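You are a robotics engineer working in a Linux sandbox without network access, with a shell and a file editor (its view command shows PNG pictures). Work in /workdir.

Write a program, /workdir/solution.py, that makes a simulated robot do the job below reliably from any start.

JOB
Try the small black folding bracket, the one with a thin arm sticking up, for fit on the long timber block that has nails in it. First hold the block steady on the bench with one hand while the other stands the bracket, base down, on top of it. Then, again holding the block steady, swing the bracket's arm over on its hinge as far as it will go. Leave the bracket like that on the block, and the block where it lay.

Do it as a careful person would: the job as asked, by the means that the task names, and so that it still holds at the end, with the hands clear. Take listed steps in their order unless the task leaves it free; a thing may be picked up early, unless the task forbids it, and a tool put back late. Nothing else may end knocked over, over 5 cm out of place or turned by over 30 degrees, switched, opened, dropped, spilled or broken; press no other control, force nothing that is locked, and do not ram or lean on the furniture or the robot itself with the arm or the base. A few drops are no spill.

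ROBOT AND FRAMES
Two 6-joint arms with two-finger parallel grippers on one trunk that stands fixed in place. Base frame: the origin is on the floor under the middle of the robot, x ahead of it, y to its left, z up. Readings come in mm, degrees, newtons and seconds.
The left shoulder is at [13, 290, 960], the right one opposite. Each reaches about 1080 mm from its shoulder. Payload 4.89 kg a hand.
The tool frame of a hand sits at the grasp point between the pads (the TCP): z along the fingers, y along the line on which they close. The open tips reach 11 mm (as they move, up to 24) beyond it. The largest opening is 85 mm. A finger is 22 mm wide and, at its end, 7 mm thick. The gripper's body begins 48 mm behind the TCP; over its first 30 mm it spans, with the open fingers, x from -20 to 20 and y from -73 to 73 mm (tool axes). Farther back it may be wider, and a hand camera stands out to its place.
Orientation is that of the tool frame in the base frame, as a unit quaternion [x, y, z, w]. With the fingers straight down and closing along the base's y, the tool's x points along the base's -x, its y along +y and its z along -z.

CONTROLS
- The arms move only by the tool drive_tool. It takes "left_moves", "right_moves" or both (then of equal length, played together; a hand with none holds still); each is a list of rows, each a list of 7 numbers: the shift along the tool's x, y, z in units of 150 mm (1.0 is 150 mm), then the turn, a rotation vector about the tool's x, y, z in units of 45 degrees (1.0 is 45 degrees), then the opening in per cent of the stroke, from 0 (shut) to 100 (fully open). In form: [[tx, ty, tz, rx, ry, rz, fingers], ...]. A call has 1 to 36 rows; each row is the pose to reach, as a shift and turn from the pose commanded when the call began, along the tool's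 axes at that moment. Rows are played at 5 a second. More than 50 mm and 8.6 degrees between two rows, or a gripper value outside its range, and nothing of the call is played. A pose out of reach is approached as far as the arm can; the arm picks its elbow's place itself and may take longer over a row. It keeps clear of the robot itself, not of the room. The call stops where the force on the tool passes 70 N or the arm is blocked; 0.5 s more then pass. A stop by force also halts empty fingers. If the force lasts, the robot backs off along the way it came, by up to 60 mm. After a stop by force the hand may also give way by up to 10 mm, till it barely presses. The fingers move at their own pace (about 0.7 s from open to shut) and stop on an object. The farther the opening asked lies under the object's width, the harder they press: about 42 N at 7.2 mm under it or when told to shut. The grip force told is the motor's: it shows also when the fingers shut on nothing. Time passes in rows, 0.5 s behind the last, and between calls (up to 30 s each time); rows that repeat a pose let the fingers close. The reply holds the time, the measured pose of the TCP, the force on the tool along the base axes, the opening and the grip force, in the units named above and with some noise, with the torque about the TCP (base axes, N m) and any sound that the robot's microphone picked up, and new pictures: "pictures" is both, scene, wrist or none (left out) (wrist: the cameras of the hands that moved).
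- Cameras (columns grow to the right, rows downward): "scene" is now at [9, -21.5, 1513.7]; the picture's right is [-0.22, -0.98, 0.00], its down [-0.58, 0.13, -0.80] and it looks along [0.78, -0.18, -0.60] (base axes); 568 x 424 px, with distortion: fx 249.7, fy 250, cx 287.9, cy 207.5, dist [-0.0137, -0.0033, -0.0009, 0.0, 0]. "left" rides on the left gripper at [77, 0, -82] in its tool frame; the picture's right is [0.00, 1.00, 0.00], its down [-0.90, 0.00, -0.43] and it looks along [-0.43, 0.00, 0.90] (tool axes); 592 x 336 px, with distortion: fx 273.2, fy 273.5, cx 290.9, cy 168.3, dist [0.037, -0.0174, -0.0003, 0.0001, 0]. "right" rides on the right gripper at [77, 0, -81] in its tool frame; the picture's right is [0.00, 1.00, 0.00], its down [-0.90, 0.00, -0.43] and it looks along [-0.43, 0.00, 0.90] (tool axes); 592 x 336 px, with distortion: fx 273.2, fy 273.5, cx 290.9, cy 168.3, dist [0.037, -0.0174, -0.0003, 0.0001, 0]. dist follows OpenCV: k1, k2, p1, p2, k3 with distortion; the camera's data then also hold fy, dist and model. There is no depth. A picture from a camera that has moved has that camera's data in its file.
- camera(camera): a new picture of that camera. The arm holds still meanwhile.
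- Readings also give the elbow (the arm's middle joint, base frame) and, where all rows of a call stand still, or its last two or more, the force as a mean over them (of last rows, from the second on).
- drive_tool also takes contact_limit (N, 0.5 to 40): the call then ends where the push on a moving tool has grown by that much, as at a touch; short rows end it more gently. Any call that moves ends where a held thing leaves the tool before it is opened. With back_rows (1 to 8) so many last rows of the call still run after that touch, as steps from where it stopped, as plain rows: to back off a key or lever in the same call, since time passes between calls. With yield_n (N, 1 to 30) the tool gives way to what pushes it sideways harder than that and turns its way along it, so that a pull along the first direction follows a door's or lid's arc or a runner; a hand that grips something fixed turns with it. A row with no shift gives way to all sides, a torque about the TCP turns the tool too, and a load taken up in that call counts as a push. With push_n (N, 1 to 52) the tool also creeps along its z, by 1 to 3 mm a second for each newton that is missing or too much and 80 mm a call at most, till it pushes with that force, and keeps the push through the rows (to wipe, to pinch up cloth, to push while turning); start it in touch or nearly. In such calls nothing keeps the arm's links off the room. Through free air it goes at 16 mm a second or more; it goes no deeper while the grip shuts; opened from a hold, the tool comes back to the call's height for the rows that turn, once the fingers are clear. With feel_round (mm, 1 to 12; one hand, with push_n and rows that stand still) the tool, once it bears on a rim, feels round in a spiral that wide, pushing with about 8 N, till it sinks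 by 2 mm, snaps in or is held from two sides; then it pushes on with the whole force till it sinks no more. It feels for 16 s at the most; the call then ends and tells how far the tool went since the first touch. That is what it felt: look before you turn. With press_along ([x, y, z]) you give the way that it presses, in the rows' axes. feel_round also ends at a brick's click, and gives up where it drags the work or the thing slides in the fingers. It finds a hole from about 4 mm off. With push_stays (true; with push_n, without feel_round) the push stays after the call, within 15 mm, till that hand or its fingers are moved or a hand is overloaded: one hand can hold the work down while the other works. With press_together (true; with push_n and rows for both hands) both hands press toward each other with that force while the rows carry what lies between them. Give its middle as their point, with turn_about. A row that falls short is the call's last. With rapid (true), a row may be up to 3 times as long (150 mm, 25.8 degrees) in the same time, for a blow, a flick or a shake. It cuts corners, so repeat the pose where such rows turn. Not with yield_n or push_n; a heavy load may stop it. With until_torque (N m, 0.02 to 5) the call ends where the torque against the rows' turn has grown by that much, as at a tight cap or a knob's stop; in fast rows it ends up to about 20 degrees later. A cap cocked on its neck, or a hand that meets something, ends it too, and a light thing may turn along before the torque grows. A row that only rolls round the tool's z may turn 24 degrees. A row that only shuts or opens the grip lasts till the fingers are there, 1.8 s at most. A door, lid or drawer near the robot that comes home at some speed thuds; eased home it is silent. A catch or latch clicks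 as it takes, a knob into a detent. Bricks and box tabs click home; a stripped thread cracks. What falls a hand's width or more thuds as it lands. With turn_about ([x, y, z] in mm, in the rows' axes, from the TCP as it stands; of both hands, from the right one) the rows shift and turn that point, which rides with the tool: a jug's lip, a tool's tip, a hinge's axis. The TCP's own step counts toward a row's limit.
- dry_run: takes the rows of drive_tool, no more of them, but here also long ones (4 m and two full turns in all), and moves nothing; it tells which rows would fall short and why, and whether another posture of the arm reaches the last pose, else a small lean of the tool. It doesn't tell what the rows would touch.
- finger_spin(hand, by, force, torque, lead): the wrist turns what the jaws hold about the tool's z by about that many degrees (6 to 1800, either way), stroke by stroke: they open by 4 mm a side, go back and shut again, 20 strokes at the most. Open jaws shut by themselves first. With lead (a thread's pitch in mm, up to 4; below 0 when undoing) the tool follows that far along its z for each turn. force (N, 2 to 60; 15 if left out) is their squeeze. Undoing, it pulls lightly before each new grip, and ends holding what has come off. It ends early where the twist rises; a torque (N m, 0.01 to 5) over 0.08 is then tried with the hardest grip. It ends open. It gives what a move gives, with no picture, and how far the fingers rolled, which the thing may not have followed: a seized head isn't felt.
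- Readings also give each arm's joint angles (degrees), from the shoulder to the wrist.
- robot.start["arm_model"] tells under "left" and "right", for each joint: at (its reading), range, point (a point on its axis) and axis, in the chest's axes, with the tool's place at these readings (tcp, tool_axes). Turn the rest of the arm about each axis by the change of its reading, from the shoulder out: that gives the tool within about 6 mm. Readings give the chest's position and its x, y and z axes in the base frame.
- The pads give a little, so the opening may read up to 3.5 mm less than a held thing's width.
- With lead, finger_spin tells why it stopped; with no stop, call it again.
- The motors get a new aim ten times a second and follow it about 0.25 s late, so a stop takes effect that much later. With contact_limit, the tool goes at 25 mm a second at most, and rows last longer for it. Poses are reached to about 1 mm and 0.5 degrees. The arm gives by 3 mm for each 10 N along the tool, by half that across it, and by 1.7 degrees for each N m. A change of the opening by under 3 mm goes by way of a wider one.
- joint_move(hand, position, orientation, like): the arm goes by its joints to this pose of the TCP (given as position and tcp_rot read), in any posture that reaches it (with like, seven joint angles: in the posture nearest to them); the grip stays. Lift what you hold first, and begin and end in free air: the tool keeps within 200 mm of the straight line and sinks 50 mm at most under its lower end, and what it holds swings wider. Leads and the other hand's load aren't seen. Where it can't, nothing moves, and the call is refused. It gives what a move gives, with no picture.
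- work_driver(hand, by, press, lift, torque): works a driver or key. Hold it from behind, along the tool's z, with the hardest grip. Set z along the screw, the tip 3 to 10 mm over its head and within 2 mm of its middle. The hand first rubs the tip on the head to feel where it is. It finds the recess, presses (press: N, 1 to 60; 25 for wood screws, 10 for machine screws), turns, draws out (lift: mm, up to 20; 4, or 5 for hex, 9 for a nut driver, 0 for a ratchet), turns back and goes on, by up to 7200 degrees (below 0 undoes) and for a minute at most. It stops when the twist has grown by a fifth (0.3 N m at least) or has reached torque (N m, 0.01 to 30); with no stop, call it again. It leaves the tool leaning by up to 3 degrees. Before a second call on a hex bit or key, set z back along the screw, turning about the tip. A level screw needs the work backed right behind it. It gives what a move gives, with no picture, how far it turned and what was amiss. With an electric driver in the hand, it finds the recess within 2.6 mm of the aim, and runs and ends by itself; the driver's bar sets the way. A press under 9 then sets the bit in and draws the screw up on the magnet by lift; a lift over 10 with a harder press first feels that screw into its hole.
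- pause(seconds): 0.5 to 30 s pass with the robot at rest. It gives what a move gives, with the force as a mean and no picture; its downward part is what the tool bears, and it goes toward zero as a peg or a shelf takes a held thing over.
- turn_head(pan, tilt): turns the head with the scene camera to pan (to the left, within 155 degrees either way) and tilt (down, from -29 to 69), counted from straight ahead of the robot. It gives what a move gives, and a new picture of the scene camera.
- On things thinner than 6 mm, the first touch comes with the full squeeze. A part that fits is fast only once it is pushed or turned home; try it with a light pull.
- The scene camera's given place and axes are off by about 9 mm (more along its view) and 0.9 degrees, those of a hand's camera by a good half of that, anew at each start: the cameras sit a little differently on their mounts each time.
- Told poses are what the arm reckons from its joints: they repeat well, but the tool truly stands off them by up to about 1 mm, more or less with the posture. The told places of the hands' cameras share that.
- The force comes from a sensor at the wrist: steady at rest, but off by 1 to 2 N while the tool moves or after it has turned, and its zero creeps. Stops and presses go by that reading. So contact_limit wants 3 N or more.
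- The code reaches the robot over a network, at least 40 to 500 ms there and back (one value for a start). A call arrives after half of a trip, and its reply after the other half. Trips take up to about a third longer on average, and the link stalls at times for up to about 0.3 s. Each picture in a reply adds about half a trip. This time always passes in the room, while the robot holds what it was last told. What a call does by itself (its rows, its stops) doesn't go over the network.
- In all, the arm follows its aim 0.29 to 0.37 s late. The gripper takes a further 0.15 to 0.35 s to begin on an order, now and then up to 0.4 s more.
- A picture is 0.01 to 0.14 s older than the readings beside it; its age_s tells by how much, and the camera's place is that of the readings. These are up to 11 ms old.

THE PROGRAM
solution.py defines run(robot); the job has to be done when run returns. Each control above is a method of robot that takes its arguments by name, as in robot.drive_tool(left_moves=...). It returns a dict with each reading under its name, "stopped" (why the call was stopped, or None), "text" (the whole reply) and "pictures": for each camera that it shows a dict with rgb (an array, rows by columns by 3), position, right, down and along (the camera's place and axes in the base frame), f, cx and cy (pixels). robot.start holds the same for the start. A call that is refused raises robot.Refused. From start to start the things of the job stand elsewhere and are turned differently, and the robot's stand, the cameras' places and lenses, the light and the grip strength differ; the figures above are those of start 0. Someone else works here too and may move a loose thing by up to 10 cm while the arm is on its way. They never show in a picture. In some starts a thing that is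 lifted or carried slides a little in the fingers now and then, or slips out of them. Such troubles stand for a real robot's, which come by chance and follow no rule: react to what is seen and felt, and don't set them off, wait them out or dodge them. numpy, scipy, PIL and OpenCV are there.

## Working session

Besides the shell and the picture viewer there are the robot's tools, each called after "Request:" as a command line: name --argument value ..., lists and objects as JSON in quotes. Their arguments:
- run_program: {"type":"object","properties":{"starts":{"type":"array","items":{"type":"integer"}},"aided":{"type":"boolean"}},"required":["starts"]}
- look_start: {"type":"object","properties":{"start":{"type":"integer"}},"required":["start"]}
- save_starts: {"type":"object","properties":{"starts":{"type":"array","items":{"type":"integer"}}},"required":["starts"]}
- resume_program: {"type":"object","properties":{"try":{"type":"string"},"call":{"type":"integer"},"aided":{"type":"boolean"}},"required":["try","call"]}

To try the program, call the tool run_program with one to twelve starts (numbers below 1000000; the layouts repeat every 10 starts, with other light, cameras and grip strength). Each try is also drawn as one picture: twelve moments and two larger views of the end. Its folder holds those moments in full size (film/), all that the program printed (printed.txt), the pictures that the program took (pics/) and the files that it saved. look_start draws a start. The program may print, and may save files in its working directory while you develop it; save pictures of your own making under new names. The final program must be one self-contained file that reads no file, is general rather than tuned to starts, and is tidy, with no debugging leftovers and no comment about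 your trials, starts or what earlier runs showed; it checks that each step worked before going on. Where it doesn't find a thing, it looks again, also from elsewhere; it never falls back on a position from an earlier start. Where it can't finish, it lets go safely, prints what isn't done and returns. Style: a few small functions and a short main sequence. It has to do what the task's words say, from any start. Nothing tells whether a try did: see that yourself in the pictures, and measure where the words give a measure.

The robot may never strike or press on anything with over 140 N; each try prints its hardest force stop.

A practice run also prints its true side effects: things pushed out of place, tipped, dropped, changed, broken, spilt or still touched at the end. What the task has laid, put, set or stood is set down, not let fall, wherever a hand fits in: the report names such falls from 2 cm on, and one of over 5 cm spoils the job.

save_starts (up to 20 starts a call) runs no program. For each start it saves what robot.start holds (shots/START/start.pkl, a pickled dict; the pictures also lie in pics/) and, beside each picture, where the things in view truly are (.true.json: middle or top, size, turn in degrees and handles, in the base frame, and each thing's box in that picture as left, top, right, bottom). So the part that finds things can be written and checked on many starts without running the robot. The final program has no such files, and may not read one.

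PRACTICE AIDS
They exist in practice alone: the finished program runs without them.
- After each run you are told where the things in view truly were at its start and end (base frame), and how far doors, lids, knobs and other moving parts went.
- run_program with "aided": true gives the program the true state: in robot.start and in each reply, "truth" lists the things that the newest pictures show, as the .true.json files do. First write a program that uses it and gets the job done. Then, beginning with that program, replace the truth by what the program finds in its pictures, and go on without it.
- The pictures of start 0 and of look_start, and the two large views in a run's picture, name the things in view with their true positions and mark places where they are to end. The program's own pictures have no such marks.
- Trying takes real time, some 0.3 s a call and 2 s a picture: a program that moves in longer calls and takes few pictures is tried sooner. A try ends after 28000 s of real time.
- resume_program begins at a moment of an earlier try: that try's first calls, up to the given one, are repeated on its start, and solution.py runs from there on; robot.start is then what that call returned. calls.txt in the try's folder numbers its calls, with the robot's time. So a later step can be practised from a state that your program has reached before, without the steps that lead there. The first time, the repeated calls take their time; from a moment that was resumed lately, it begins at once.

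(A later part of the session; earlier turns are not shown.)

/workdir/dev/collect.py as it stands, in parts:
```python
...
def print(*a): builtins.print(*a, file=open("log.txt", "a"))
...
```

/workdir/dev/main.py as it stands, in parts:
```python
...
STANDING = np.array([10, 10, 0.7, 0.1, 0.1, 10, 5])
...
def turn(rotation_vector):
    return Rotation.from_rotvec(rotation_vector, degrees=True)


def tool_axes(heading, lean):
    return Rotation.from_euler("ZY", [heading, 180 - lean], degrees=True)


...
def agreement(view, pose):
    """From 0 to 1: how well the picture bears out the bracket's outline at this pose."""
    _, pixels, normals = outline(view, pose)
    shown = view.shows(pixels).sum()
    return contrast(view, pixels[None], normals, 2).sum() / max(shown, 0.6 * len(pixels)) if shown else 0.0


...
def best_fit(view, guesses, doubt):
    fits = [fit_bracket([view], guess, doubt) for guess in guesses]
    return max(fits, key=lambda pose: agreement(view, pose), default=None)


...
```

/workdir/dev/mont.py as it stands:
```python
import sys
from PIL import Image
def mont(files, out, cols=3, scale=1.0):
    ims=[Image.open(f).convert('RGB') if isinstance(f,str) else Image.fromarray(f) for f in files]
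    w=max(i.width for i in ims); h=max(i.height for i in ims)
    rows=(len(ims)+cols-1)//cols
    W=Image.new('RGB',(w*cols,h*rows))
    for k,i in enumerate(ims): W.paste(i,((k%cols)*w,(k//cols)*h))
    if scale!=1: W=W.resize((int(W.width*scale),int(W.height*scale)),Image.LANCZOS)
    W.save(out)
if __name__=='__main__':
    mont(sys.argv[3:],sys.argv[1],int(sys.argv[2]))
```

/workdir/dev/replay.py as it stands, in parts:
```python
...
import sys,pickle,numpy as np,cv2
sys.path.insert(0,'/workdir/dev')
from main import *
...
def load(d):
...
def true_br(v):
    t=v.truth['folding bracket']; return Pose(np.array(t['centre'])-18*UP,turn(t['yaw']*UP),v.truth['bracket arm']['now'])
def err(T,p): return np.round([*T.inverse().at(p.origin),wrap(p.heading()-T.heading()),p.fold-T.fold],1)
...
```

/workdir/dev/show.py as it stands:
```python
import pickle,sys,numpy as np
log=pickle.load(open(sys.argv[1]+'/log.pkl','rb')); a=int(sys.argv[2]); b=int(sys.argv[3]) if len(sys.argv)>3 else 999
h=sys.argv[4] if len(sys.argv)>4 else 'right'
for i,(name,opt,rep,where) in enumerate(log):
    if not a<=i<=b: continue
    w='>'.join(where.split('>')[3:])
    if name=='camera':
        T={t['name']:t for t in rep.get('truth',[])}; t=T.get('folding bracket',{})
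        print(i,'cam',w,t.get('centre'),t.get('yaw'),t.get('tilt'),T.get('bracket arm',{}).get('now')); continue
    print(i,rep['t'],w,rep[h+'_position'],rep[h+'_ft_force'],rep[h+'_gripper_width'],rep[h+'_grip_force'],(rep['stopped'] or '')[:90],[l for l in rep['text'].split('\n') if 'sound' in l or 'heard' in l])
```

Request:
run_program --starts '[102,104,106,108,111,112,113,114,115,116,117,118]' --aided true

```text
start 102: the program ran to its end; ended at 76 s after 49 calls; force stops 0; side effects: none; picture: runs/012_start102/film.png
truly, at the start (base frame, mm): timber block middle [636.0, 166.0, 975.0], turned 101.0 degrees; folding bracket middle [703.0, -189.0, 958.0], turned -56.0 degrees; bracket arm middle [690.0, -171.0, 995.0], turned to 0.0 degrees (shut 0.0, open 55.0); beech dowel middle [638.0, 156.0, 1010.0], slid to 0.0 (shut 0.0, open 25.0); rusty nail middle [619.0, 254.0, 998.0], slid to 0.0 (shut 0.0, open 30.0); orange flat screwdriver middle [830.0, 48.0, 953.0], turned -86.0 degrees; broad plastic scraper middle [826.0, 248.0, 942.0], turned -87.0 degrees
truly, at the end (base frame, mm): timber block middle [636.0, 166.0, 975.0], turned 101.0 degrees; folding bracket middle [642.0, 106.0, 1028.0], turned 55.0 degrees; bracket arm middle [642.0, 105.0, 1035.0], turned to 55.0 degrees (shut 0.0, open 55.0); rusty nail middle [620.0, 254.0, 998.0], slid to -0.0 (shut 0.0, open 30.0); beech dowel middle [638.0, 156.0, 1010.0], slid to 0.0 (shut 0.0, open 25.0); started nail middle [655.0, 68.0, 1017.0], slid to 0.0 (shut 0.0, open 28.0); broad plastic scraper middle [826.0, 248.0, 942.0], turned -87.0 degrees; orange flat screwdriver middle [830.0, 48.0, 953.0], turned -86.0 degrees; shaft handwheel middle [950.0, 97.0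, 1019.0], turned to -0.0 degrees (shut 0.0, open 360.0)
truly, parts that move: bracket arm turns from 0 (shut) to 55 (open) degrees: 0 at the start, 0 to 55 on the way, 55 at the end; beech dowel slides from 0 (shut) to 25 (open) mm: 0 at the start, 0 to 0 on the way, 0 at the end; rusty nail slides from 0 (shut) to 30 (open) mm: 0 at the start, 0 to 0 on the way, -0 at the end; started nail slides from 0 (shut) to 28 (open) mm: 0 at the start, 0 to 0 on the way, 0 at the end; socket cap screw turns from 0 (shut) to 360 (open) degrees: 0 at the start, 0 to 0 on the way, 0 at the end; shaft handwheel turns from 0 (shut) to 360 (open) degrees: -0 at the start, -0 to -0 on the way, -0 at the end; gearbox cover slides from -1 (shut) to 1 (open) mm: 0 at the start, 0 to 0 on the way, 0 at the end; filler pipe turns from 0 (shut) to 180 (open) degrees: 0 at the start, 0 to 0 on the way, 0 at the end

start 104: the program ran to its end; ended at 193 s after 72 calls; force stops 0; side effects: fold bracket tipped; fold bracket was dropped, not set down; picture: runs/012_start104/film.png
truly, at the start (base frame, mm): timber block middle [712.0, 244.0, 975.0], turned -81.0 degrees; folding bracket middle [781.0, -189.0, 958.0], turned 37.0 degrees; bracket arm middle [763.0, -202.0, 995.0], turned to 0.0 degrees (shut 0.0, open 55.0); beech dowel middle [711.0, 254.0, 1010.0], slid to 0.0 (shut 0.0, open 25.0); rusty nail middle [726.0, 155.0, 998.0], slid to 0.0 (shut 0.0, open 30.0); black combination spanner middle [876.0, -184.0, 942.0], turned -84.0 degrees; orange flat screwdriver middle [880.0, 48.0, 953.0], turned -86.0 degrees; broad plastic scraper middle [876.0, 247.0, 942.0], turned -87.0 degrees
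truly, at the end (base frame, mm): timber block middle [712.0, 244.0, 975.0], turned -81.0 degrees; folding bracket middle [774.0, -6.0, 956.0], turned 59.0 degrees; bracket arm middle [794.0, -37.0, 956.0], turned to 10.2 degrees (shut 0.0, open 55.0); started nail middle [697.0, 343.0, 1017.0], slid to 0.0 (shut 0.0, open 28.0); beech dowel middle [711.0, 254.0, 1010.0], slid to 0.0 (shut 0.0, open 25.0); rusty nail middle [726.0, 155.0, 998.0], slid to 0.0 (shut 0.0, open 30.0); orange flat screwdriver middle [880.0, 48.0, 953.0], turned -86.0 degrees; broad plastic scraper middle [876.0, 247.0, 942.0], turned -87.0 degrees; hex cover bolt middle [946.0, -132.0, 1037.0], turned to 0.0 degrees (shut 0.0, open 180.0); shaft handwheel middle [1000.0, 97.0, 1019.0], turned to -0.0 degrees (shut 0.0, open 360.0); black combination spanner middle [876.0, -184.0, 942.0], turned -84.0 degrees; gearbox cover middle [990.0, -190.0, 1028.0], slid to 0.0 (shut -1.0, open 1.0); socket cap screw middle [948.0, -246.0, 1037.0], turned to 0.0 degrees (shut 0.0, open 360.0); slotted cover screw middle [1030.0, -134.0, 1035.0], turned to 0.0 degrees (shut 0.0, open 360.0); filler pipe middle [1015.0, -220.0, 1067.0], turned to 0.0 degrees (shut 0.0, open 180.0); microfibre cloth middle [1003.0, 497.0, 943.0], its own corners [[838.0, 666.0, 944.0], [835.0, 343.0, 943.0], [1158.0, 334.0, 944.0], [1161.0, 658.0, 943.0]], 100% lying open
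truly, parts that move: bracket arm turns from 0 (shut) to 55 (open) degrees: 0 at the start, 0 to 10.2 on the way, 10.2 at the end; beech dowel slides from 0 (shut) to 25 (open) mm: 0 at the start, 0 to 0 on the way, 0 at the end; rusty nail slides from 0 (shut) to 30 (open) mm: 0 at the start, 0 to 0 on the way, 0 at the end; started nail slides from 0 (shut) to 28 (open) mm: 0 at the start, 0 to 0 on the way, 0 at the end; shaft handwheel turns from 0 (shut) to 360 (open) degrees: -0 at the start, -0 to -0 on the way, -0 at the end; hex cover bolt turns from 0 (shut) to 180 (open) degrees: 0 at the start, 0 to 0 on the way, 0 at the end; socket cap screw turns from 0 (shut) to 360 (open) degrees: 0 at the start, 0 to 0 on the way, 0 at the end; gearbox cover slides from -1 (shut) to 1 (open) mm: 0 at the start, 0 to 0 on the way, 0 at the end
The bracket slipped out of the fingers.
The bracket slipped out of the fingers.
The bracket was not gripped; looking again.
The bracket was not gripped; looking again.
The bracket was not gripped; looking again.
The bracket was not gripped; looking again.
The bracket was not gripped; looking again.
The bracket was not gripped; looking again.
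Not done: the bracket does not stand on the block and is not folded

start 106: the program ran to its end; ended at 108 s after 47 calls; force stops 0; side effects: none; picture: runs/012_start106/film.png
truly, at the start (base frame, mm): timber block middle [666.0, 222.0, 975.0], turned -65.0 degrees; folding bracket middle [633.0, -78.0, 958.0], turned 131.0 degrees; bracket arm middle [648.0, -94.0, 995.0], turned to 0.0 degrees (shut 0.0, open 55.0); started nail middle [623.0, 312.0, 1017.0], slid to 0.0 (shut 0.0, open 28.0); beech dowel middle [662.0, 231.0, 1010.0], slid to 0.0 (shut 0.0, open 25.0); broad plastic scraper middle [826.0, 247.0, 942.0], turned -87.0 degrees
truly, at the end (base frame, mm): timber block middle [666.0, 222.0, 975.0], turned -65.0 degrees; folding bracket middle [701.0, 230.0, 1028.0], turned -97.0 degrees; bracket arm middle [701.0, 232.0, 1037.0], turned to 52.9 degrees (shut 0.0, open 55.0); started nail middle [623.0, 312.0, 1017.0], slid to -0.0 (shut 0.0, open 28.0); beech dowel middle [662.0, 231.0, 1010.0], slid to -0.0 (shut 0.0, open 25.0); rusty nail middle [705.0, 140.0, 998.0], slid to 0.0 (shut 0.0, open 30.0); broad plastic scraper middle [826.0, 247.0, 942.0], turned -87.0 degrees; orange flat screwdriver middle [830.0, 48.0, 953.0], turned -86.0 degrees; shaft handwheel middle [950.0, 97.0, 1019.0], turned to -0.0 degrees (shut 0.0, open 360.0)
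truly, parts that move: bracket arm turns from 0 (shut) to 55 (open) degrees: 0 at the start, 0 to 52.9 on the way, 52.9 at the end; started nail slides from 0 (shut) to 28 (open) mm: 0 at the start, 0 to 0 on the way, -0 at the end; beech dowel slides from 0 (shut) to 25 (open) mm: 0 at the start, 0 to 0 on the way, -0 at the end; socket cap screw turns from 0 (shut) to 360 (open) degrees: 0 at the start, 0 to 0 on the way, 0 at the end; rusty nail slides from 0 (shut) to 30 (open) mm: 0 at the start, 0 to 0 on the way, 0 at the end; shaft handwheel turns from 0 (shut) to 360 (open) degrees: -0 at the start, -0 to -0 on the way, -0 at the end; gearbox cover slides from -1 (shut) to 1 (open) mm: 0 at the start, 0 to 0 on the way, 0 at the end; hex cover bolt turns from 0 (shut) to 180 (open) degrees: 0 at the start, 0 to 0 on the way, 0 at the end
Not done: after the push on its arm, the bracket is not seen standing on the block

start 108: the program ran to its end; ended at 268 s after 113 calls; force stops 0; side effects: none; picture: runs/012_start108/film.png
truly, at the start (base frame, mm): timber block middle [701.0, 261.0, 975.0], turned 62.0 degrees; folding bracket middle [636.0, -355.0, 958.0], turned -87.0 degrees; bracket arm middle [635.0, -333.0, 995.0], turned to 0.0 degrees (shut 0.0, open 55.0); started nail middle [653.0, 173.0, 1017.0], slid to 0.0 (shut 0.0, open 28.0); beech dowel middle [696.0, 252.0, 1010.0], slid to 0.0 (shut 0.0, open 25.0)
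truly, at the end (base frame, mm): timber block middle [701.0, 261.0, 975.0], turned 61.0 degrees; folding bracket middle [666.0, 211.0, 1028.0], turned 16.0 degrees; bracket arm middle [665.0, 211.0, 1035.0], turned to 55.0 degrees (shut 0.0, open 55.0); started nail middle [653.0, 173.0, 1017.0], slid to 0.0 (shut 0.0, open 28.0); rusty nail middle [744.0, 340.0, 998.0], slid to 0.0 (shut 0.0, open 30.0); beech dowel middle [696.0, 252.0, 1010.0], slid to 0.0 (shut 0.0, open 25.0); broad plastic scraper middle [876.0, 198.0, 942.0], turned -87.0 degrees; orange flat screwdriver middle [880.0, -2.0, 953.0], turned -86.0 degrees; microfibre cloth middle [1003.0, 447.0, 943.0], its own corners [[837.0, 616.0, 944.0], [835.0, 293.0, 943.0], [1158.0, 284.0, 944.0], [1160.0, 608.0, 943.0]], 100% lying open; shaft handwheel middle [1000.0, 47.0, 1019.0], turned to -0.0 degrees (shut 0.0, open 360.0)
truly, parts that move: bracket arm turns from 0 (shut) to 55 (open) degrees: 0 at the start, 0 to 55 on the way, 55 at the end; started nail slides from 0 (shut) to 28 (open) mm: 0 at the start, 0 to 0 on the way, 0 at the end; beech dowel slides from 0 (shut) to 25 (open) mm: 0 at the start, 0 to 0 on the way, 0 at the end; rusty nail slides from 0 (shut) to 30 (open) mm: 0 at the start, 0 to 0 on the way, 0 at the end; shaft handwheel turns from 0 (shut) to 360 (open) degrees: -0 at the start, -0 to -0 on the way, -0 at the end; socket cap screw turns from 0 (shut) to 360 (open) degrees: 0 at the start, 0 to 0 on the way, 0 at the end; hex cover bolt turns from 0 (shut) to 180 (open) degrees: 0 at the start, 0 to 0 on the way, 0 at the end; gearbox cover slides from -1 (shut) to 1 (open) mm: 0 at the start, 0 to 0 on the way, 0 at the end
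The bracket slipped out of the fingers.
The bracket slipped out of the fingers.
The bracket slipped out of the fingers.
The bracket slipped out of the fingers.
The bracket slipped out of the fingers.

start 111: the program ran to its end; ended at 84 s after 47 calls; force stops 0; side effects: none; picture: runs/012_start111/film.png
truly, at the start (base frame, mm): timber block middle [719.0, 83.0, 975.0], turned -94.0 degrees; folding bracket middle [806.0, -144.0, 958.0], turned -116.0 degrees; bracket arm middle [815.0, -124.0, 995.0], turned to 0.0 degrees (shut 0.0, open 55.0); beech dowel middle [720.0, 93.0, 1010.0], slid to 0.0 (shut 0.0, open 25.0); rusty nail middle [712.0, -7.0, 998.0], slid to 0.0 (shut 0.0, open 30.0); started nail middle [727.0, 183.0, 1017.0], slid to 0.0 (shut 0.0, open 28.0)
truly, at the end (base frame, mm): timber block middle [719.0, 83.0, 975.0], turned -95.0 degrees; folding bracket middle [720.0, 47.0, 1028.0], turned -140.0 degrees; bracket arm middle [721.0, 47.0, 1035.0], turned to 55.0 degrees (shut 0.0, open 55.0); started nail middle [727.0, 183.0, 1017.0], slid to 0.0 (shut 0.0, open 28.0); beech dowel middle [720.0, 93.0, 1010.0], slid to 0.0 (shut 0.0, open 25.0); rusty nail middle [712.0, -7.0, 998.0], slid to 0.0 (shut 0.0, open 30.0); broad plastic scraper middle [926.0, 248.0, 942.0], turned -87.0 degrees; orange flat screwdriver middle [930.0, 48.0, 953.0], turned -86.0 degrees; shaft handwheel middle [1050.0, 97.0, 1019.0], turned to -0.0 degrees (shut 0.0, open 360.0)
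truly, parts that move: bracket arm turns from 0 (shut) to 55 (open) degrees: 0 at the start, 0 to 55 on the way, 55 at the end; beech dowel slides from 0 (shut) to 25 (open) mm: 0 at the start, 0 to 0 on the way, 0 at the end; rusty nail slides from 0 (shut) to 30 (open) mm: 0 at the start, 0 to 0 on the way, 0 at the end; started nail slides from 0 (shut) to 28 (open) mm: 0 at the start, 0 to 0 on the way, 0 at the end; shaft handwheel turns from 0 (shut) to 360 (open) degrees: -0 at the start, -0 to -0 on the way, -0 at the end; gearbox cover slides from -1 (shut) to 1 (open) mm: 0 at the start, 0 to 0 on the way, 0 at the end; hex cover bolt turns from 0 (shut) to 180 (open) degrees: 0 at the start, 0 to 0 on the way, 0 at the end; socket cap screw turns from 0 (shut) to 360 (open) degrees: 0 at the start, 0 to 0 on the way, 0 at the end

start 112: the program ran to its end; ended at 78 s after 47 calls; force stops 0; side effects: none; picture: runs/012_start112/film.png
truly, at the start (base frame, mm): timber block middle [636.0, 166.0, 975.0], turned 101.0 degrees; folding bracket middle [703.0, -189.0, 958.0], turned -56.0 degrees; bracket arm middle [690.0, -171.0, 995.0], turned to 0.0 degrees (shut 0.0, open 55.0); beech dowel middle [638.0, 156.0, 1010.0], slid to 0.0 (shut 0.0, open 25.0); started nail middle [654.0, 68.0, 1017.0], slid to 0.0 (shut 0.0, open 28.0); rusty nail middle [619.0, 254.0, 998.0], slid to 0.0 (shut 0.0, open 30.0)
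truly, at the end (base frame, mm): timber block middle [636.0, 166.0, 975.0], turned 101.0 degrees; folding bracket middle [642.0, 105.0, 1028.0], turned 56.0 degrees; bracket arm middle [641.0, 104.0, 1035.0], turned to 55.0 degrees (shut 0.0, open 55.0); rusty nail middle [620.0, 254.0, 998.0], slid to 0.0 (shut 0.0, open 30.0); beech dowel middle [638.0, 156.0, 1010.0], slid to 0.0 (shut 0.0, open 25.0); started nail middle [654.0, 68.0, 1017.0], slid to 0.0 (shut 0.0, open 28.0); broad plastic scraper middle [826.0, 248.0, 942.0], turned -87.0 degrees; orange flat screwdriver middle [830.0, 48.0, 953.0], turned -86.0 degrees; shaft handwheel middle [950.0, 97.0, 1019.0], turned to -0.0 degrees (shut 0.0, open 360.0)
truly, parts that move: bracket arm turns from 0 (shut) to 55 (open) degrees: 0 at the start, 0 to 55 on the way, 55 at the end; beech dowel slides from 0 (shut) to 25 (open) mm: 0 at the start, 0 to 0 on the way, 0 at the end; started nail slides from 0 (shut) to 28 (open) mm: 0 at the start, 0 to 0 on the way, 0 at the end; rusty nail slides from 0 (shut) to 30 (open) mm: 0 at the start, 0 to 0 on the way, 0 at the end; socket cap screw turns from 0 (shut) to 360 (open) degrees: 0 at the start, 0 to 0 on the way, 0 at the end; shaft handwheel turns from 0 (shut) to 360 (open) degrees: -0 at the start, -0 to -0 on the way, -0 at the end; gearbox cover slides from -1 (shut) to 1 (open) mm: 0 at the start, 0 to 0 on the way, 0 at the end; filler pipe turns from 0 (shut) to 180 (open) degrees: 0 at the start, 0 to 0 on the way, 0 at the end

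start 113: the program ran to its end; ended at 114 s after 47 calls; force stops 0; side effects: none; picture: runs/012_start113/film.png
truly, at the start (base frame, mm): timber block middle [745.0, 36.0, 975.0], turned 91.0 degrees; folding bracket middle [653.0, -283.0, 958.0], turned 32.0 degrees; bracket arm middle [635.0, -295.0, 995.0], turned to 0.0 degrees (shut 0.0, open 55.0); beech dowel middle [745.0, 26.0, 1010.0], slid to 0.0 (shut 0.0, open 25.0); started nail middle [746.0, -64.0, 1017.0], slid to 0.0 (shut 0.0, open 28.0); rusty nail middle [744.0, 126.0, 998.0], slid to 0.0 (shut 0.0, open 30.0)
truly, at the end (base frame, mm): timber block middle [745.0, 36.0, 975.0], turned 91.0 degrees; folding bracket middle [743.0, -26.0, 1028.0], turned 45.0 degrees; bracket arm middle [742.0, -26.0, 1035.0], turned to 55.0 degrees (shut 0.0, open 55.0); rusty nail middle [744.0, 126.0, 998.0], slid to 0.0 (shut 0.0, open 30.0); beech dowel middle [746.0, 26.0, 1010.0], slid to 0.0 (shut 0.0, open 25.0); started nail middle [747.0, -64.0, 1017.0], slid to -0.0 (shut 0.0, open 28.0); broad plastic scraper middle [876.0, 198.0, 942.0], turned -87.0 degrees; orange flat screwdriver middle [880.0, -2.0, 953.0], turned -86.0 degrees; shaft handwheel middle [1000.0, 47.0, 1019.0], turned to -0.0 degrees (shut 0.0, open 360.0); hex cover bolt middle [946.0, -182.0, 1037.0], turned to 0.0 degrees (shut 0.0, open 180.0); black combination spanner middle [876.0, -234.0, 942.0], turned -84.0 degrees
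truly, parts that move: bracket arm turns from 0 (shut) to 55 (open) degrees: 0 at the start, 0 to 55 on the way, 55 at the end; beech dowel slides from 0 (shut) to 25 (open) mm: 0 at the start, 0 to 0 on the way, 0 at the end; started nail slides from 0 (shut) to 28 (open) mm: 0 at the start, 0 to 0 on the way, -0 at the end; rusty nail slides from 0 (shut) to 30 (open) mm: 0 at the start, 0 to 0 on the way, 0 at the end; shaft handwheel turns from 0 (shut) to 360 (open) degrees: -0 at the start, -0 to -0 on the way, -0 at the end; hex cover bolt turns from 0 (shut) to 180 (open) degrees: 0 at the start, 0 to 0 on the way, 0 at the end; gearbox cover slides from -1 (shut) to 1 (open) mm: 0 at the start, 0 to 0 on the way, 0 at the end; filler pipe turns from 0 (shut) to 180 (open) degrees: 0 at the start, 0 to 0 on the way, 0 at the end

start 114: the program ran to its end; ended at 78 s after 47 calls; force stops 0; side effects: none; picture: runs/012_start114/film.png
truly, at the start (base frame, mm): timber block middle [712.0, 244.0, 975.0], turned -81.0 degrees; folding bracket middle [781.0, -189.0, 958.0], turned 37.0 degrees; bracket arm middle [763.0, -202.0, 995.0], turned to 0.0 degrees (shut 0.0, open 55.0); black combination spanner middle [876.0, -184.0, 942.0], turned -84.0 degrees
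truly, at the end (base frame, mm): timber block middle [712.0, 244.0, 975.0], turned -81.0 degrees; folding bracket middle [713.0, 198.0, 1028.0], turned 54.0 degrees; bracket arm middle [712.0, 197.0, 1035.0], turned to 55.0 degrees (shut 0.0, open 55.0); started nail middle [697.0, 343.0, 1017.0], slid to 0.0 (shut 0.0, open 28.0); beech dowel middle [711.0, 254.0, 1010.0], slid to 0.0 (shut 0.0, open 25.0); broad plastic scraper middle [876.0, 247.0, 942.0], turned -87.0 degrees; orange flat screwdriver middle [880.0, 48.0, 953.0], turned -86.0 degrees; shaft handwheel middle [1000.0, 97.0, 1019.0], turned to -0.0 degrees (shut 0.0, open 360.0); microfibre cloth middle [1003.0, 497.0, 943.0], its own corners [[838.0, 666.0, 944.0], [835.0, 343.0, 943.0], [1158.0, 334.0, 944.0], [1161.0, 658.0, 943.0]], 100% lying open
truly, parts that move: bracket arm turns from 0 (shut) to 55 (open) degrees: 0 at the start, 0 to 55 on the way, 55 at the end; beech dowel slides from 0 (shut) to 25 (open) mm: 0 at the start, 0 to 0 on the way, 0 at the end; rusty nail slides from 0 (shut) to 30 (open) mm: 0 at the start, 0 to 0 on the way, 0 at the end; started nail slides from 0 (shut) to 28 (open) mm: 0 at the start, 0 to 0 on the way, 0 at the end; shaft handwheel turns from 0 (shut) to 360 (open) degrees: -0 at the start, -0 to -0 on the way, -0 at the end; hex cover bolt turns from 0 (shut) to 180 (open) degrees: 0 at the start, 0 to 0 on the way, 0 at the end; socket cap screw turns from 0 (shut) to 360 (open) degrees: 0 at the start, 0 to 0 on the way, 0 at the end; gearbox cover slides from -1 (shut) to 1 (open) mm: 0 at the start, 0 to 0 on the way, 0 at the end

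start 115: the program ran to its end; ended at 109 s after 47 calls; force stops 0; side effects: none; picture: runs/012_start115/film.png
truly, at the start (base frame, mm): timber block middle [633.0, 191.0, 975.0], turned 91.0 degrees; folding bracket middle [557.0, -285.0, 958.0], turned 69.0 degrees; bracket arm middle [549.0, -306.0, 995.0], turned to 0.0 degrees (shut 0.0, open 55.0); started nail middle [634.0, 91.0, 1017.0], slid to 0.0 (shut 0.0, open 28.0); beech dowel middle [633.0, 181.0, 1010.0], slid to 0.0 (shut 0.0, open 25.0)
truly, at the end (base frame, mm): timber block middle [633.0, 191.0, 975.0], turned 91.0 degrees; folding bracket middle [629.0, 129.0, 1028.0], turned 46.0 degrees; bracket arm middle [628.0, 128.0, 1035.0], turned to 55.0 degrees (shut 0.0, open 55.0); rusty nail middle [632.0, 281.0, 998.0], slid to 0.0 (shut 0.0, open 30.0); started nail middle [634.0, 91.0, 1017.0], slid to 0.0 (shut 0.0, open 28.0); beech dowel middle [633.0, 181.0, 1010.0], slid to 0.0 (shut 0.0, open 25.0); broad plastic scraper middle [826.0, 247.0, 942.0], turned -87.0 degrees; orange flat screwdriver middle [830.0, 48.0, 953.0], turned -86.0 degrees; shaft handwheel middle [950.0, 97.0, 1019.0], turned to -0.0 degrees (shut 0.0, open 360.0)
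truly, parts that move: bracket arm turns from 0 (shut) to 55 (open) degrees: 0 at the start, 0 to 55 on the way, 55 at the end; started nail slides from 0 (shut) to 28 (open) mm: 0 at the start, 0 to 0 on the way, 0 at the end; beech dowel slides from 0 (shut) to 25 (open) mm: 0 at the start, 0 to 0 on the way, 0 at the end; rusty nail slides from 0 (shut) to 30 (open) mm: 0 at the start, 0 to 0 on the way, 0 at the end; socket cap screw turns from 0 (shut) to 360 (open) degrees: 0 at the start, 0 to 0 on the way, 0 at the end; shaft handwheel turns from 0 (shut) to 360 (open) degrees: -0 at the start, -0 to -0 on the way, -0 at the end; hex cover bolt turns from 0 (shut) to 180 (open) degrees: 0 at the start, 0 to 0 on the way, 0 at the end; split pin slides from 0 (shut) to 26 (open) mm: -0 at the start, -0 to -0 on the way, -0 at the end

start 116: the program ran to its end; ended at 114 s after 59 calls; force stops 0; side effects: none; picture: runs/012_start116/film.png
truly, at the start (base frame, mm): timber block middle [666.0, 222.0, 975.0], turned -65.0 degrees; folding bracket middle [633.0, -78.0, 958.0], turned 131.0 degrees; bracket arm middle [648.0, -94.0, 995.0], turned to 0.0 degrees (shut 0.0, open 55.0); started nail middle [623.0, 312.0, 1017.0], slid to 0.0 (shut 0.0, open 28.0); beech dowel middle [662.0, 231.0, 1010.0], slid to 0.0 (shut 0.0, open 25.0); rusty nail middle [705.0, 141.0, 998.0], slid to 0.0 (shut 0.0, open 30.0)
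truly, at the end (base frame, mm): timber block middle [666.0, 222.0, 975.0], turned -65.0 degrees; folding bracket middle [709.0, 228.0, 1028.0], turned -106.0 degrees; bracket arm middle [709.0, 229.0, 1037.0], turned to 52.7 degrees (shut 0.0, open 55.0); started nail middle [624.0, 312.0, 1017.0], slid to 0.0 (shut 0.0, open 28.0); beech dowel middle [662.0, 231.0, 1010.0], slid to 0.0 (shut 0.0, open 25.0); rusty nail middle [705.0, 140.0, 998.0], slid to -0.0 (shut 0.0, open 30.0); broad plastic scraper middle [826.0, 248.0, 942.0], turned -87.0 degrees; orange flat screwdriver middle [830.0, 48.0, 953.0], turned -86.0 degrees; shaft handwheel middle [950.0, 97.0, 1019.0], turned to -0.0 degrees (shut 0.0, open 360.0)
truly, parts that move: bracket arm turns from 0 (shut) to 55 (open) degrees: 0 at the start, 0 to 52.7 on the way, 52.7 at the end; started nail slides from 0 (shut) to 28 (open) mm: 0 at the start, 0 to 0 on the way, 0 at the end; beech dowel slides from 0 (shut) to 25 (open) mm: 0 at the start, 0 to 0 on the way, 0 at the end; rusty nail slides from 0 (shut) to 30 (open) mm: 0 at the start, 0 to 0 on the way, -0 at the end; socket cap screw turns from 0 (shut) to 360 (open) degrees: 0 at the start, 0 to 0 on the way, 0 at the end; shaft handwheel turns from 0 (shut) to 360 (open) degrees: -0 at the start, -0 to -0 on the way, -0 at the end; gearbox cover slides from -1 (shut) to 1 (open) mm: 0 at the start, 0 to 0 on the way, 0 at the end; filler pipe turns from 0 (shut) to 180 (open) degrees: 0 at the start, 0 to 0 on the way, 0 at the end
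The bracket slipped out of the fingers.
Not done: after the push on its arm, the bracket is not seen standing on the block

start 117: the program ran to its end; ended at 81 s after 47 calls; force stops 0; side effects: none; picture: runs/012_start117/film.png
truly, at the start (base frame, mm): timber block middle [694.0, 121.0, 975.0], turned -59.0 degrees; folding bracket middle [714.0, -401.0, 958.0], turned -123.0 degrees; bracket arm middle [726.0, -383.0, 995.0], turned to 0.0 degrees (shut 0.0, open 55.0); started nail middle [643.0, 207.0, 1017.0], slid to 0.0 (shut 0.0, open 28.0)
truly, at the end (base frame, mm): timber block middle [694.0, 121.0, 975.0], turned -59.0 degrees; folding bracket middle [722.0, 86.0, 1028.0], turned 166.0 degrees; bracket arm middle [723.0, 86.0, 1035.0], turned to 55.0 degrees (shut 0.0, open 55.0); started nail middle [643.0, 207.0, 1017.0], slid to 0.0 (shut 0.0, open 28.0); rusty nail middle [740.0, 43.0, 998.0], slid to -0.0 (shut 0.0, open 30.0); beech dowel middle [689.0, 129.0, 1010.0], slid to 0.0 (shut 0.0, open 25.0); orange flat screwdriver middle [880.0, -2.0, 953.0], turned -86.0 degrees; shaft handwheel middle [1000.0, 47.0, 1019.0], turned to -0.0 degrees (shut 0.0, open 360.0); broad plastic scraper middle [876.0, 198.0, 942.0], turned -87.0 degrees; black combination spanner middle [876.0, -234.0, 942.0], turned -84.0 degrees; gearbox cover middle [990.0, -240.0, 1028.0], slid to 0.0 (shut -1.0, open 1.0); filler pipe middle [1015.0, -270.0, 1067.0], turned to 0.0 degrees (shut 0.0, open 180.0)
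truly, parts that move: bracket arm turns from 0 (shut) to 55 (open) degrees: 0 at the start, 0 to 55 on the way, 55 at the end; started nail slides from 0 (shut) to 28 (open) mm: 0 at the start, 0 to 0 on the way, 0 at the end; beech dowel slides from 0 (shut) to 25 (open) mm: 0 at the start, 0 to 0 on the way, 0 at the end; rusty nail slides from 0 (shut) to 30 (open) mm: 0 at the start, 0 to 0 on the way, -0 at the end; shaft handwheel turns from 0 (shut) to 360 (open) degrees: -0 at the start, -0 to -0 on the way, -0 at the end; gearbox cover slides from -1 (shut) to 1 (open) mm: 0 at the start, 0 to 0 on the way, 0 at the end; filler pipe turns from 0 (shut) to 180 (open) degrees: 0 at the start, 0 to 0 on the way, 0 at the end; socket cap screw turns from 0 (shut) to 360 (open) degrees: 0 at the start, 0 to 0 on the way, 0 at the end

start 118: the program ran to its end; ended at 81 s after 47 calls; force stops 0; side effects: none; picture: runs/012_start118/film.png
truly, at the start (base frame, mm): timber block middle [701.0, 261.0, 975.0], turned 61.0 degrees; folding bracket middle [636.0, -355.0, 958.0], turned -87.0 degrees; bracket arm middle [635.0, -333.0, 995.0], turned to 0.0 degrees (shut 0.0, open 55.0); started nail middle [653.0, 173.0, 1017.0], slid to 0.0 (shut 0.0, open 28.0); black combination spanner middle [876.0, -234.0, 942.0], turned -84.0 degrees; beech dowel middle [696.0, 252.0, 1010.0], slid to 0.0 (shut 0.0, open 25.0); gearbox cover middle [990.0, -240.0, 1028.0], slid to 0.0 (shut -1.0, open 1.0)
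truly, at the end (base frame, mm): timber block middle [701.0, 261.0, 975.0], turned 61.0 degrees; folding bracket middle [666.0, 210.0, 1028.0], turned 16.0 degrees; bracket arm middle [665.0, 209.0, 1035.0], turned to 55.0 degrees (shut 0.0, open 55.0); started nail middle [653.0, 173.0, 1017.0], slid to 0.0 (shut 0.0, open 28.0); rusty nail middle [744.0, 340.0, 998.0], slid to 0.0 (shut 0.0, open 30.0); beech dowel middle [696.0, 252.0, 1010.0], slid to 0.0 (shut 0.0, open 25.0); broad plastic scraper middle [876.0, 197.0, 942.0], turned -87.0 degrees; orange flat screwdriver middle [880.0, -2.0, 953.0], turned -86.0 degrees; microfibre cloth middle [1003.0, 447.0, 943.0], its own corners [[838.0, 616.0, 944.0], [835.0, 293.0, 943.0], [1158.0, 284.0, 944.0], [1161.0, 608.0, 943.0]], 100% lying open; shaft handwheel middle [1000.0, 47.0, 1019.0], turned to -0.0 degrees (shut 0.0, open 360.0)
truly, parts that move: bracket arm turns from 0 (shut) to 55 (open) degrees: 0 at the start, 0 to 55 on the way, 55 at the end; started nail slides from 0 (shut) to 28 (open) mm: 0 at the start, 0 to 0 on the way, 0 at the end; beech dowel slides from 0 (shut) to 25 (open) mm: 0 at the start, 0 to 0 on the way, 0 at the end; gearbox cover slides from -1 (shut) to 1 (open) mm: 0 at the start, 0 to 0 on the way, 0 at the end; rusty nail slides from 0 (shut) to 30 (open) mm: 0 at the start, 0 to 0 on the way, 0 at the end; shaft handwheel turns from 0 (shut) to 360 (open) degrees: -0 at the start, -0 to -0 on the way, -0 at the end; socket cap screw turns from 0 (shut) to 360 (open) degrees: 0 at the start, 0 to 0 on the way, 0 at the end; hex cover bolt turns from 0 (shut) to 180 (open) degrees: 0 at the start, 0 to 0 on the way, 0 at the end
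```

```bash
cd /workdir; python dev/show.py runs/012_start106 33 47 | cut -c1-190; python dev/show.py runs/012_start116 50 59 | cut -c1-190; grep -E "^(want|placed|fold|up)" runs/006_start6/log.txt | cut -c1-220; python - <<'EOF'
import sys; sys.path.insert(0,'/workdir/dev')
from replay import *
for d,i in (('012_start106',39),('012_start116',51)):
    V,block=load(d)
    for i,v in V.items():
        if v.where.endswith('stand_bracket>inspect_bracket>look_at>look_from>view'):
            T=true_br(v); P=best_fit(v,[replace(T,fold=f) for f in range(0,57,8)],STANDING); print(d,i,err(T,P),agreement(v,P))
EOF
```

```text
33 cam carry>bring>view [684.0, 193.0, 1039.0] -109.0 0 -0.0
34 60.7 carry>bring>move>follow [687.6, 202.0, 1094.3] [0.1, -0.1, -1.0] 8.1 33.3 stopped in row 9 (right hand): the force on the tool changed by as much as was asked; the  []
35 cam carry>bring>view [685.0, 194.0, 1028.0] -109.0 0 0.6
36 63.2 carry>let_go>grip>follow [687.5, 202.5, 1094.0] [-0.6, 0.1, -0.1] 50.7 0.0  []
37 64.5 carry>let_go>shift>move>follow [678.0, 172.0, 1161.1] [0.3, 0.1, -0.9] 50.7 0.0  []
38 67.5 inspect_bracket>look_at>look_from>move>follow [594.9, 206.9, 1188.8] [-0.8, 0.3, -1.6] 84.8 0.1  []
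39 cam inspect_bracket>look_at>look_from>view [685.0, 194.0, 1028.0] -109.0 0 0.6
40 82.4 push_arm_over>move>follow [681.1, 175.3, 1142.9] [-1.0, -0.7, 1.4] 0.0 27.3  []
41 83.9 push_arm_over>move>follow [676.7, 166.9, 1089.8] [-0.4, -0.8, 0.9] 0.0 27.9  []
42 90.5 push_arm_over>follow [676.3, 161.6, 1066.5] [-1.1, -0.4, 0.1] 0.0 27.4  []
43 92.0 push_arm_over>shift>move>follow [675.8, 161.1, 1145.8] [-0.3, 0.1, -0.7] 0.0 26.8  []
44 95.3 inspect_bracket>look_at>look_from>move>follow [595.2, 207.5, 1189.9] [-1.2, 0.0, -1.3] 85.1 0.1  []
45 cam inspect_bracket>look_at>look_from>view [701.0, 230.0, 1028.0] -97.0 0 52.7
46 106.3 shift>move>follow [595.0, 207.4, 1199.9] [-1.1, 0.1, -1.5] 85.1 0.1  []
47 108.2 shift>move>follow [595.5, 208.0, 1199.6] [-2.3, 0.1, -1.2] 85.1 0.1  []
50 77.1 inspect_bracket>look_at>look_from>move>follow [593.8, 207.3, 1189.0] [2.9, 2.1, 4.1] 85.1 0.1  []
51 cam inspect_bracket>look_at>look_from>view [686.0, 193.0, 1028.0] -109.0 0 0.8
52 89.5 push_arm_over>move>follow [682.0, 174.6, 1142.3] [-1.0, 0.0, 3.0] 0.0 16.6  []
53 90.8 push_arm_over>move>follow [678.5, 166.2, 1089.7] [-0.3, 0.3, 1.2] 0.0 16.9  []
54 97.1 push_arm_over>follow [677.6, 160.7, 1067.5] [-0.4, -1.1, 0.7] 0.0 16.8  []
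55 98.3 push_arm_over>shift>move>follow [676.9, 161.2, 1146.6] [0.1, -0.5, -0.5] 0.0 17.4  []
56 101.4 inspect_bracket>look_at>look_from>move>follow [595.9, 206.8, 1189.1] [3.0, 1.6, 3.5] 85.1 0.1  []
57 cam inspect_bracket>look_at>look_from>view [709.0, 228.0, 1028.0] -106.0 0 52.5
58 111.9 shift>move>follow [596.6, 206.5, 1199.4] [2.7, 1.8, 3.2] 85.1 0.2  []
59 113.6 shift>move>follow [597.5, 207.7, 1212.4] [2.7, -1.4, 22.8] 85.6 0.1  []
up 18.9 err [ 0.2  0.  -0.4  0.2 -0.2] [-0.5, 0.2, 1.3] 85.3  j [33, 25, 0, 65, 116, 89, -2] |
want [ 687.58297285  188.26384424 1010.        ] -110.0 sense -1.0
placed 44.7 err [-0.1 -0.3 -1.  -0.1  0.6] [-0.3, -1.3, -0.9] 84.8  j [45, 47, 0, 22, 81, 107, 54] | [687.0, 188.0, 1028.0] -110.0 0 0.5
foldpre 48.5 err [-0.   0.4 -0.8 -0.2 -0.5] [-0.2, 0.2, 0.2] 0.0  j [33, 60, 0, 2, 81, 75, -35] |
fold0 49.9 err [0.2 0.1 1.2 0.4 0.1] [0.5, 0.3, -0.5] 0.0  j [32, 48, 0, 32, 100, 74, -36] | [687.0, 188.0, 1028.0] -110.0 0 0.6
fold 55.9 err [ 0.8  0.9 -0.7 -0.1  0.3] [-0.9, -0.7, 0.2] 0.0 stopped in row 27 (right hand): the force on the tool changed by as mu j [29, 37, 0, 58, 115, 74, -38] | [688.0, 188.0, 1028.0] -109.0 0 55.0
up 57.1 err [-0.2  0.8 -1.1 -0.1 -0.2] [-0.1, -0.2, 0.1] 0.0  j [30, 38, 0, 48, 105, 74, -38] |
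folded 60.1 err [0.1 0.3 1.3 0.1 0.1] [-0.2, -1.3, -0.7] 85.3  j [46, 42, 0, 38, 94, 111, 54] | [688.0, 188.0, 1028.0] -109.0 0 55.0
012_start106 39 [ 1.5  1.4 -0.   0.3 58. ] 0.6892035259463922
012_start116 32 [-0.6 -1.1 -0.8  0.1  0.4] 0.9833155138739225
012_start116 51 [ 0.9  1.4 -0.3  0.2 59.6] 0.7161268870035807
```

View /workdir/runs/012_start106/film.png

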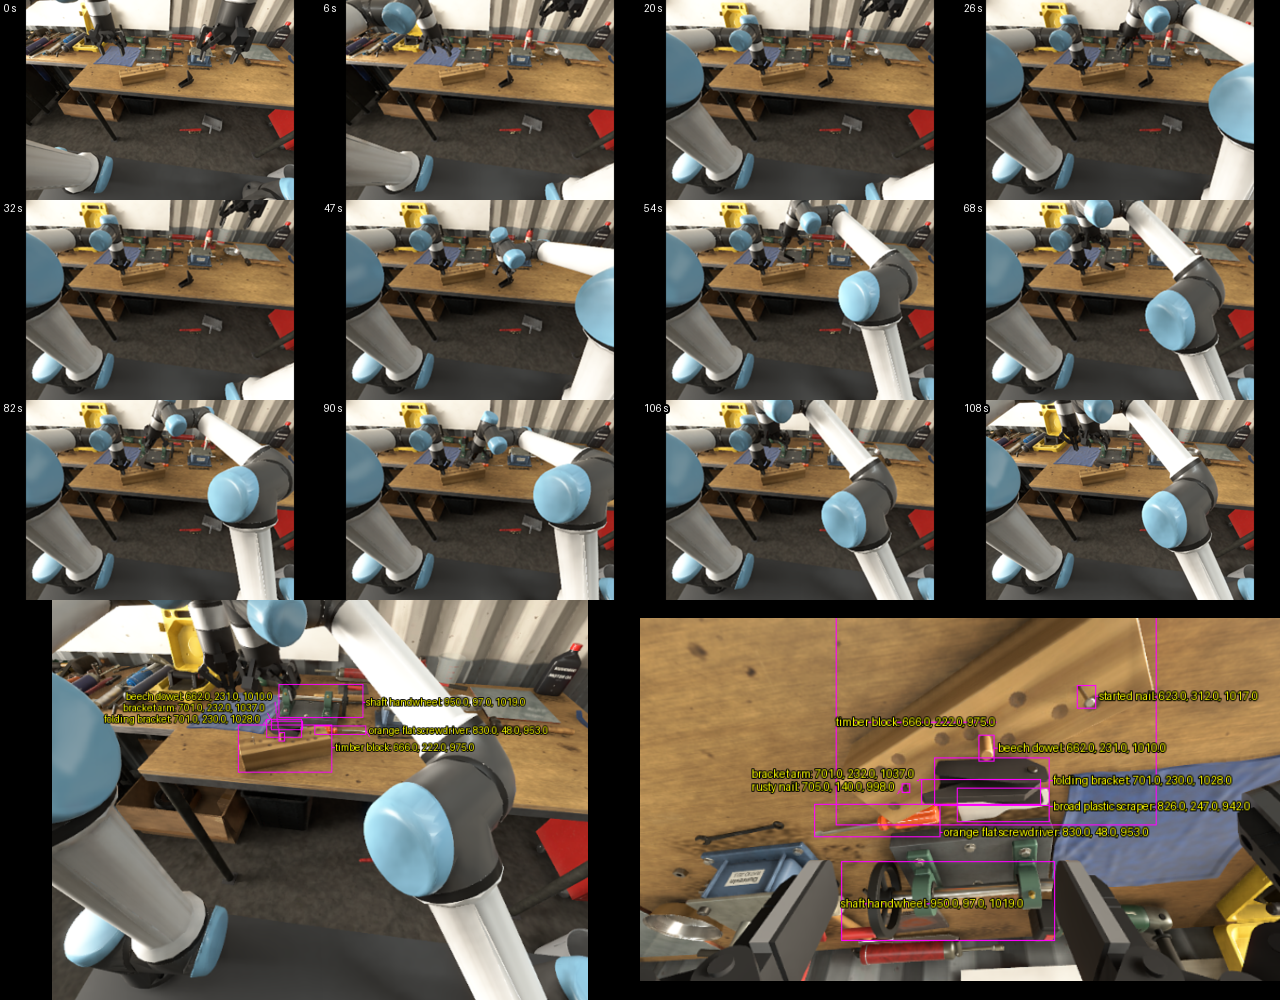

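```bash
cd /workdir; python - <<'EOF'
import pickle, numpy as np
s=pickle.load(open('runs/012_start116/log.pkl','rb'))[0][2]
for h in ('left','right'):
    print(h, s['arm_model'][h])
print([k for k in s])
EOF
```

```text
left {'at': [8.42, -11.5, 0.0, 79.04, 67.56, 89.98, 8.42], 'range': [[-170.0, 170.0], [-95.0, 112.0], [0.0, 0.0], [2.0, 164.0], [-66.0, 273.0], [-170.0, 170.0], [-175.0, 175.0]], 'point': [[60.0, 420.0, 0.0], [39.8, 283.5, 0.0], [39.8, 283.5, 0.0], [-24.8, 425.5, 416.5], [333.5, 372.4, 566.2], [314.9, 246.8, 566.2], [413.9, 232.1, 466.2]], 'axis': [[0.0, 0.0, -1.0], [0.1465, 0.9892, 0.0], [0.0, 0.0, 0.0], [0.1465, 0.9892, 0.0], [-0.1465, -0.9892, 0.0], [0.9892, -0.1465, 0.0002], [-0.0002, 0.0004, 1.0]], 'slides': [False, False, False, False, False, False, False], 'tcp': [413.9, 232.1, 324.2], 'tool_axes': [[-1.0, 0.0001, -0.0002], [0.0001, 1.0, -0.0004], [0.0002, -0.0004, -1.0]]}
right {'at': [18.48, -3.76, 0.0, 82.38, 78.61, 90.03, 18.51], 'range': [[-170.0, 170.0], [-95.0, 112.0], [0.0, 0.0], [2.0, 164.0], [-66.0, 273.0], [-170.0, 170.0], [-175.0, 175.0]], 'point': [[60.0, -420.0, 0.0], [16.3, -289.1, 0.0], [16.3, -289.1, 0.0], [31.3, -422.2, 424.1], [395.8, -300.4, 501.4], [355.5, -179.9, 501.4], [450.4, -148.3, 401.4]], 'axis': [[0.0, 0.0, 1.0], [-0.317, 0.9484, 0.0], [0.0, 0.0, 0.0], [-0.317, 0.9484, 0.0], [0.317, -0.9484, 0.0], [-0.9484, -0.317, 0.0002], [0.0, -0.0006, -1.0]], 'slides': [False, False, False, False, False, False, False], 'tcp': [450.4, -148.4, 259.4], 'tool_axes': [[-1.0, 0.0005, 0.0], [0.0005, 1.0, -0.0006], [0.0, -0.0006, -1.0]]}
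['stopped', 'text', 't', 'left_position', 'left_tcp_rot', 'left_ft_force', 'left_wrist_torque', 'left_gripper_width', 'left_grip_force', 'left_joint angles', 'left_elbow', 'right_position', 'right_tcp_rot', 'right_ft_force', 'right_wrist_torque', 'right_gripper_width', 'right_grip_force', 'right_joint angles', 'right_elbow', 'chest position', 'chest axes', 'head pan, tilt', 'truth', 'pictures', 'arm_model']
```

```bash
cd /workdir; cat > dev/kin.py <<'EOF'
import pickle, numpy as np, sys
sys.path.insert(0,'/workdir/dev')
from main import *
from scipy.spatial.distance import cdist
M=pickle.load(open('/workdir/runs/012_start116/log.pkl','rb'))[0][2]['arm_model']
def fk(h,q):
    m=M[h]; P=np.array(m['point']+[m['tcp']],float); A=np.array(m['axis']+[[0,0,0]],float); T=np.array(m['tool_axes'],float).T
    for j in range(7):
        if j==2: continue
        R=turn(A[j]/norm(A[j])*(q[j]-m['at'][j])).as_matrix(); P[j+1:]=(P[j+1:]-P[j])@R.T+P[j]; A[j+1:]=A[j+1:]@R.T; T=R@T
    return P+[0,0,960],A,T
def ik(h,st,q0=None):
    q0=np.array(q0 if q0 is not None else [20,20,0,70,110,90,0.]); G=tool_axes(*st[3:]).as_matrix()
    def f(q):
        P,A,T=fk(h,q); return np.r_[P[7]-st[:3],200*(T-G).ravel(),q[2]]
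    r=least_squares(f,q0,bounds=([-170,-95,-1,2,-66,-170,-175],[170,112,1,164,273,170,175])); return r.x,norm(r.fun)
def balls(h,q,opening=85):
    P,A,T=fk(h,q); out=[]
    def cap(a,b,r,name):
        for t in np.linspace(0,1,max(2,int(norm(b-a)/15))): out.append((a+(b-a)*t,r,name))
    t=lambda *v: P[7]+T@np.array(v,float)
    cap(P[3],P[4],42,'fore'); cap(P[4],P[5]+(P[5]-P[4])*0.15,42,'w1'); w=P[6]+T[:,2]*-100; cap(P[5],w+(w-P[5])*0.15,42,'w2'); cap(t(0,0,-257),t(0,0,-110),40,'w3')
    hw=53 if opening>30 else 35
    cap(t(0,-hw,-60),t(0,hw,-60),20,'body'); cap(t(77,-40,-95),t(77,40,-95),22,'cam')
    for s in(-1,1): cap(t(0,s*hw,-50),t(0,s*(opening/2+3),10),11,'finger')
    return out
def gap(ql,qr,ol=0,orr=85):
    a,b=balls('left',ql,ol),balls('right',qr,orr); D=cdist([x[0] for x in a],[x[0] for x in b])-np.array([x[1] for x in a])[:,None]-np.array([x[1] for x in b])
    i,j=np.unravel_index(D.argmin(),D.shape); return round(D[i,j]),a[i][2],b[j][2]
if __name__=='__main__':
    for s in (116,106,117,114,118,112,113,115,111):
        log=pickle.load(open(f'/workdir/runs/012_start{s}/log.pkl','rb')); o=[]; e=[]
        for i,(n,opt,r,w) in enumerate(log):
            if n=='drive_tool':
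                g=gap(r['left_joint angles'],r['right_joint angles'],r['left_gripper_width'],r['right_gripper_width'])
                if g[0]<45: o.append(f"{i}{w.split('>')[3][:6]}:{g[0]}{g[1]}/{g[2]}")
                if r['right_joint angles'][3]<30: e.append(f"{i}{w.split('>')[3][:6]}:{r['right_joint angles'][3]:.0f}")
        print(s,*o,'| elbow',*e)
    print(fk('right',r['right_joint angles'])[0][7],r['right_position'])
EOF
python dev/kin.py
```

```text
116 50inspec:-20w1/cam 56inspec:-20w1/cam 58shift:-23w1/cam 59shift:-7cam/cam | elbow 40carry:20 42carry:3 44carry:26 48carry:29 49carry:18 50inspec:21 56inspec:20 58shift:15 59shift:17
106 38inspec:-20w1/cam 44inspec:-23w1/cam 46shift:-25w1/cam 47shift:-11cam/w3 | elbow 38inspec:22 44inspec:19 46shift:16 47shift:16
117 30carry:13w3/cam 32carry:13w3/cam 34carry:12w3/cam 36carry:12w3/cam 37carry:3w3/cam 40push_a:27w3/cam 41push_a:21w3/cam 42push_a:-19cam/cam 43push_a:1w3/cam | elbow 40push_a:25
114 38inspec:18w1/body 44inspec:18w1/body 46shift:17w1/body 47shift:19cam/body | elbow 38inspec:6 43push_a:24 44inspec:4 46shift:2 47shift:2
118 | elbow
112 38inspec:23w1/cam 44inspec:24w1/cam 46shift:22w1/cam 47shift:23cam/body | elbow
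113 38inspec:16w1/cam 44inspec:17w1/cam 46shift:15w1/cam 47shift:17cam/body | elbow
115 38inspec:33w1/body 44inspec:35w1/body 46shift:31w1/body 47shift:42cam/body | elbow
111 38inspec:13w1/body 44inspec:14w1/body 46shift:10w1/body 47shift:9cam/body | elbow
[ 632.12082838   78.97881946 1200.04829944] [632.3, 79.1, 1199.8]
```

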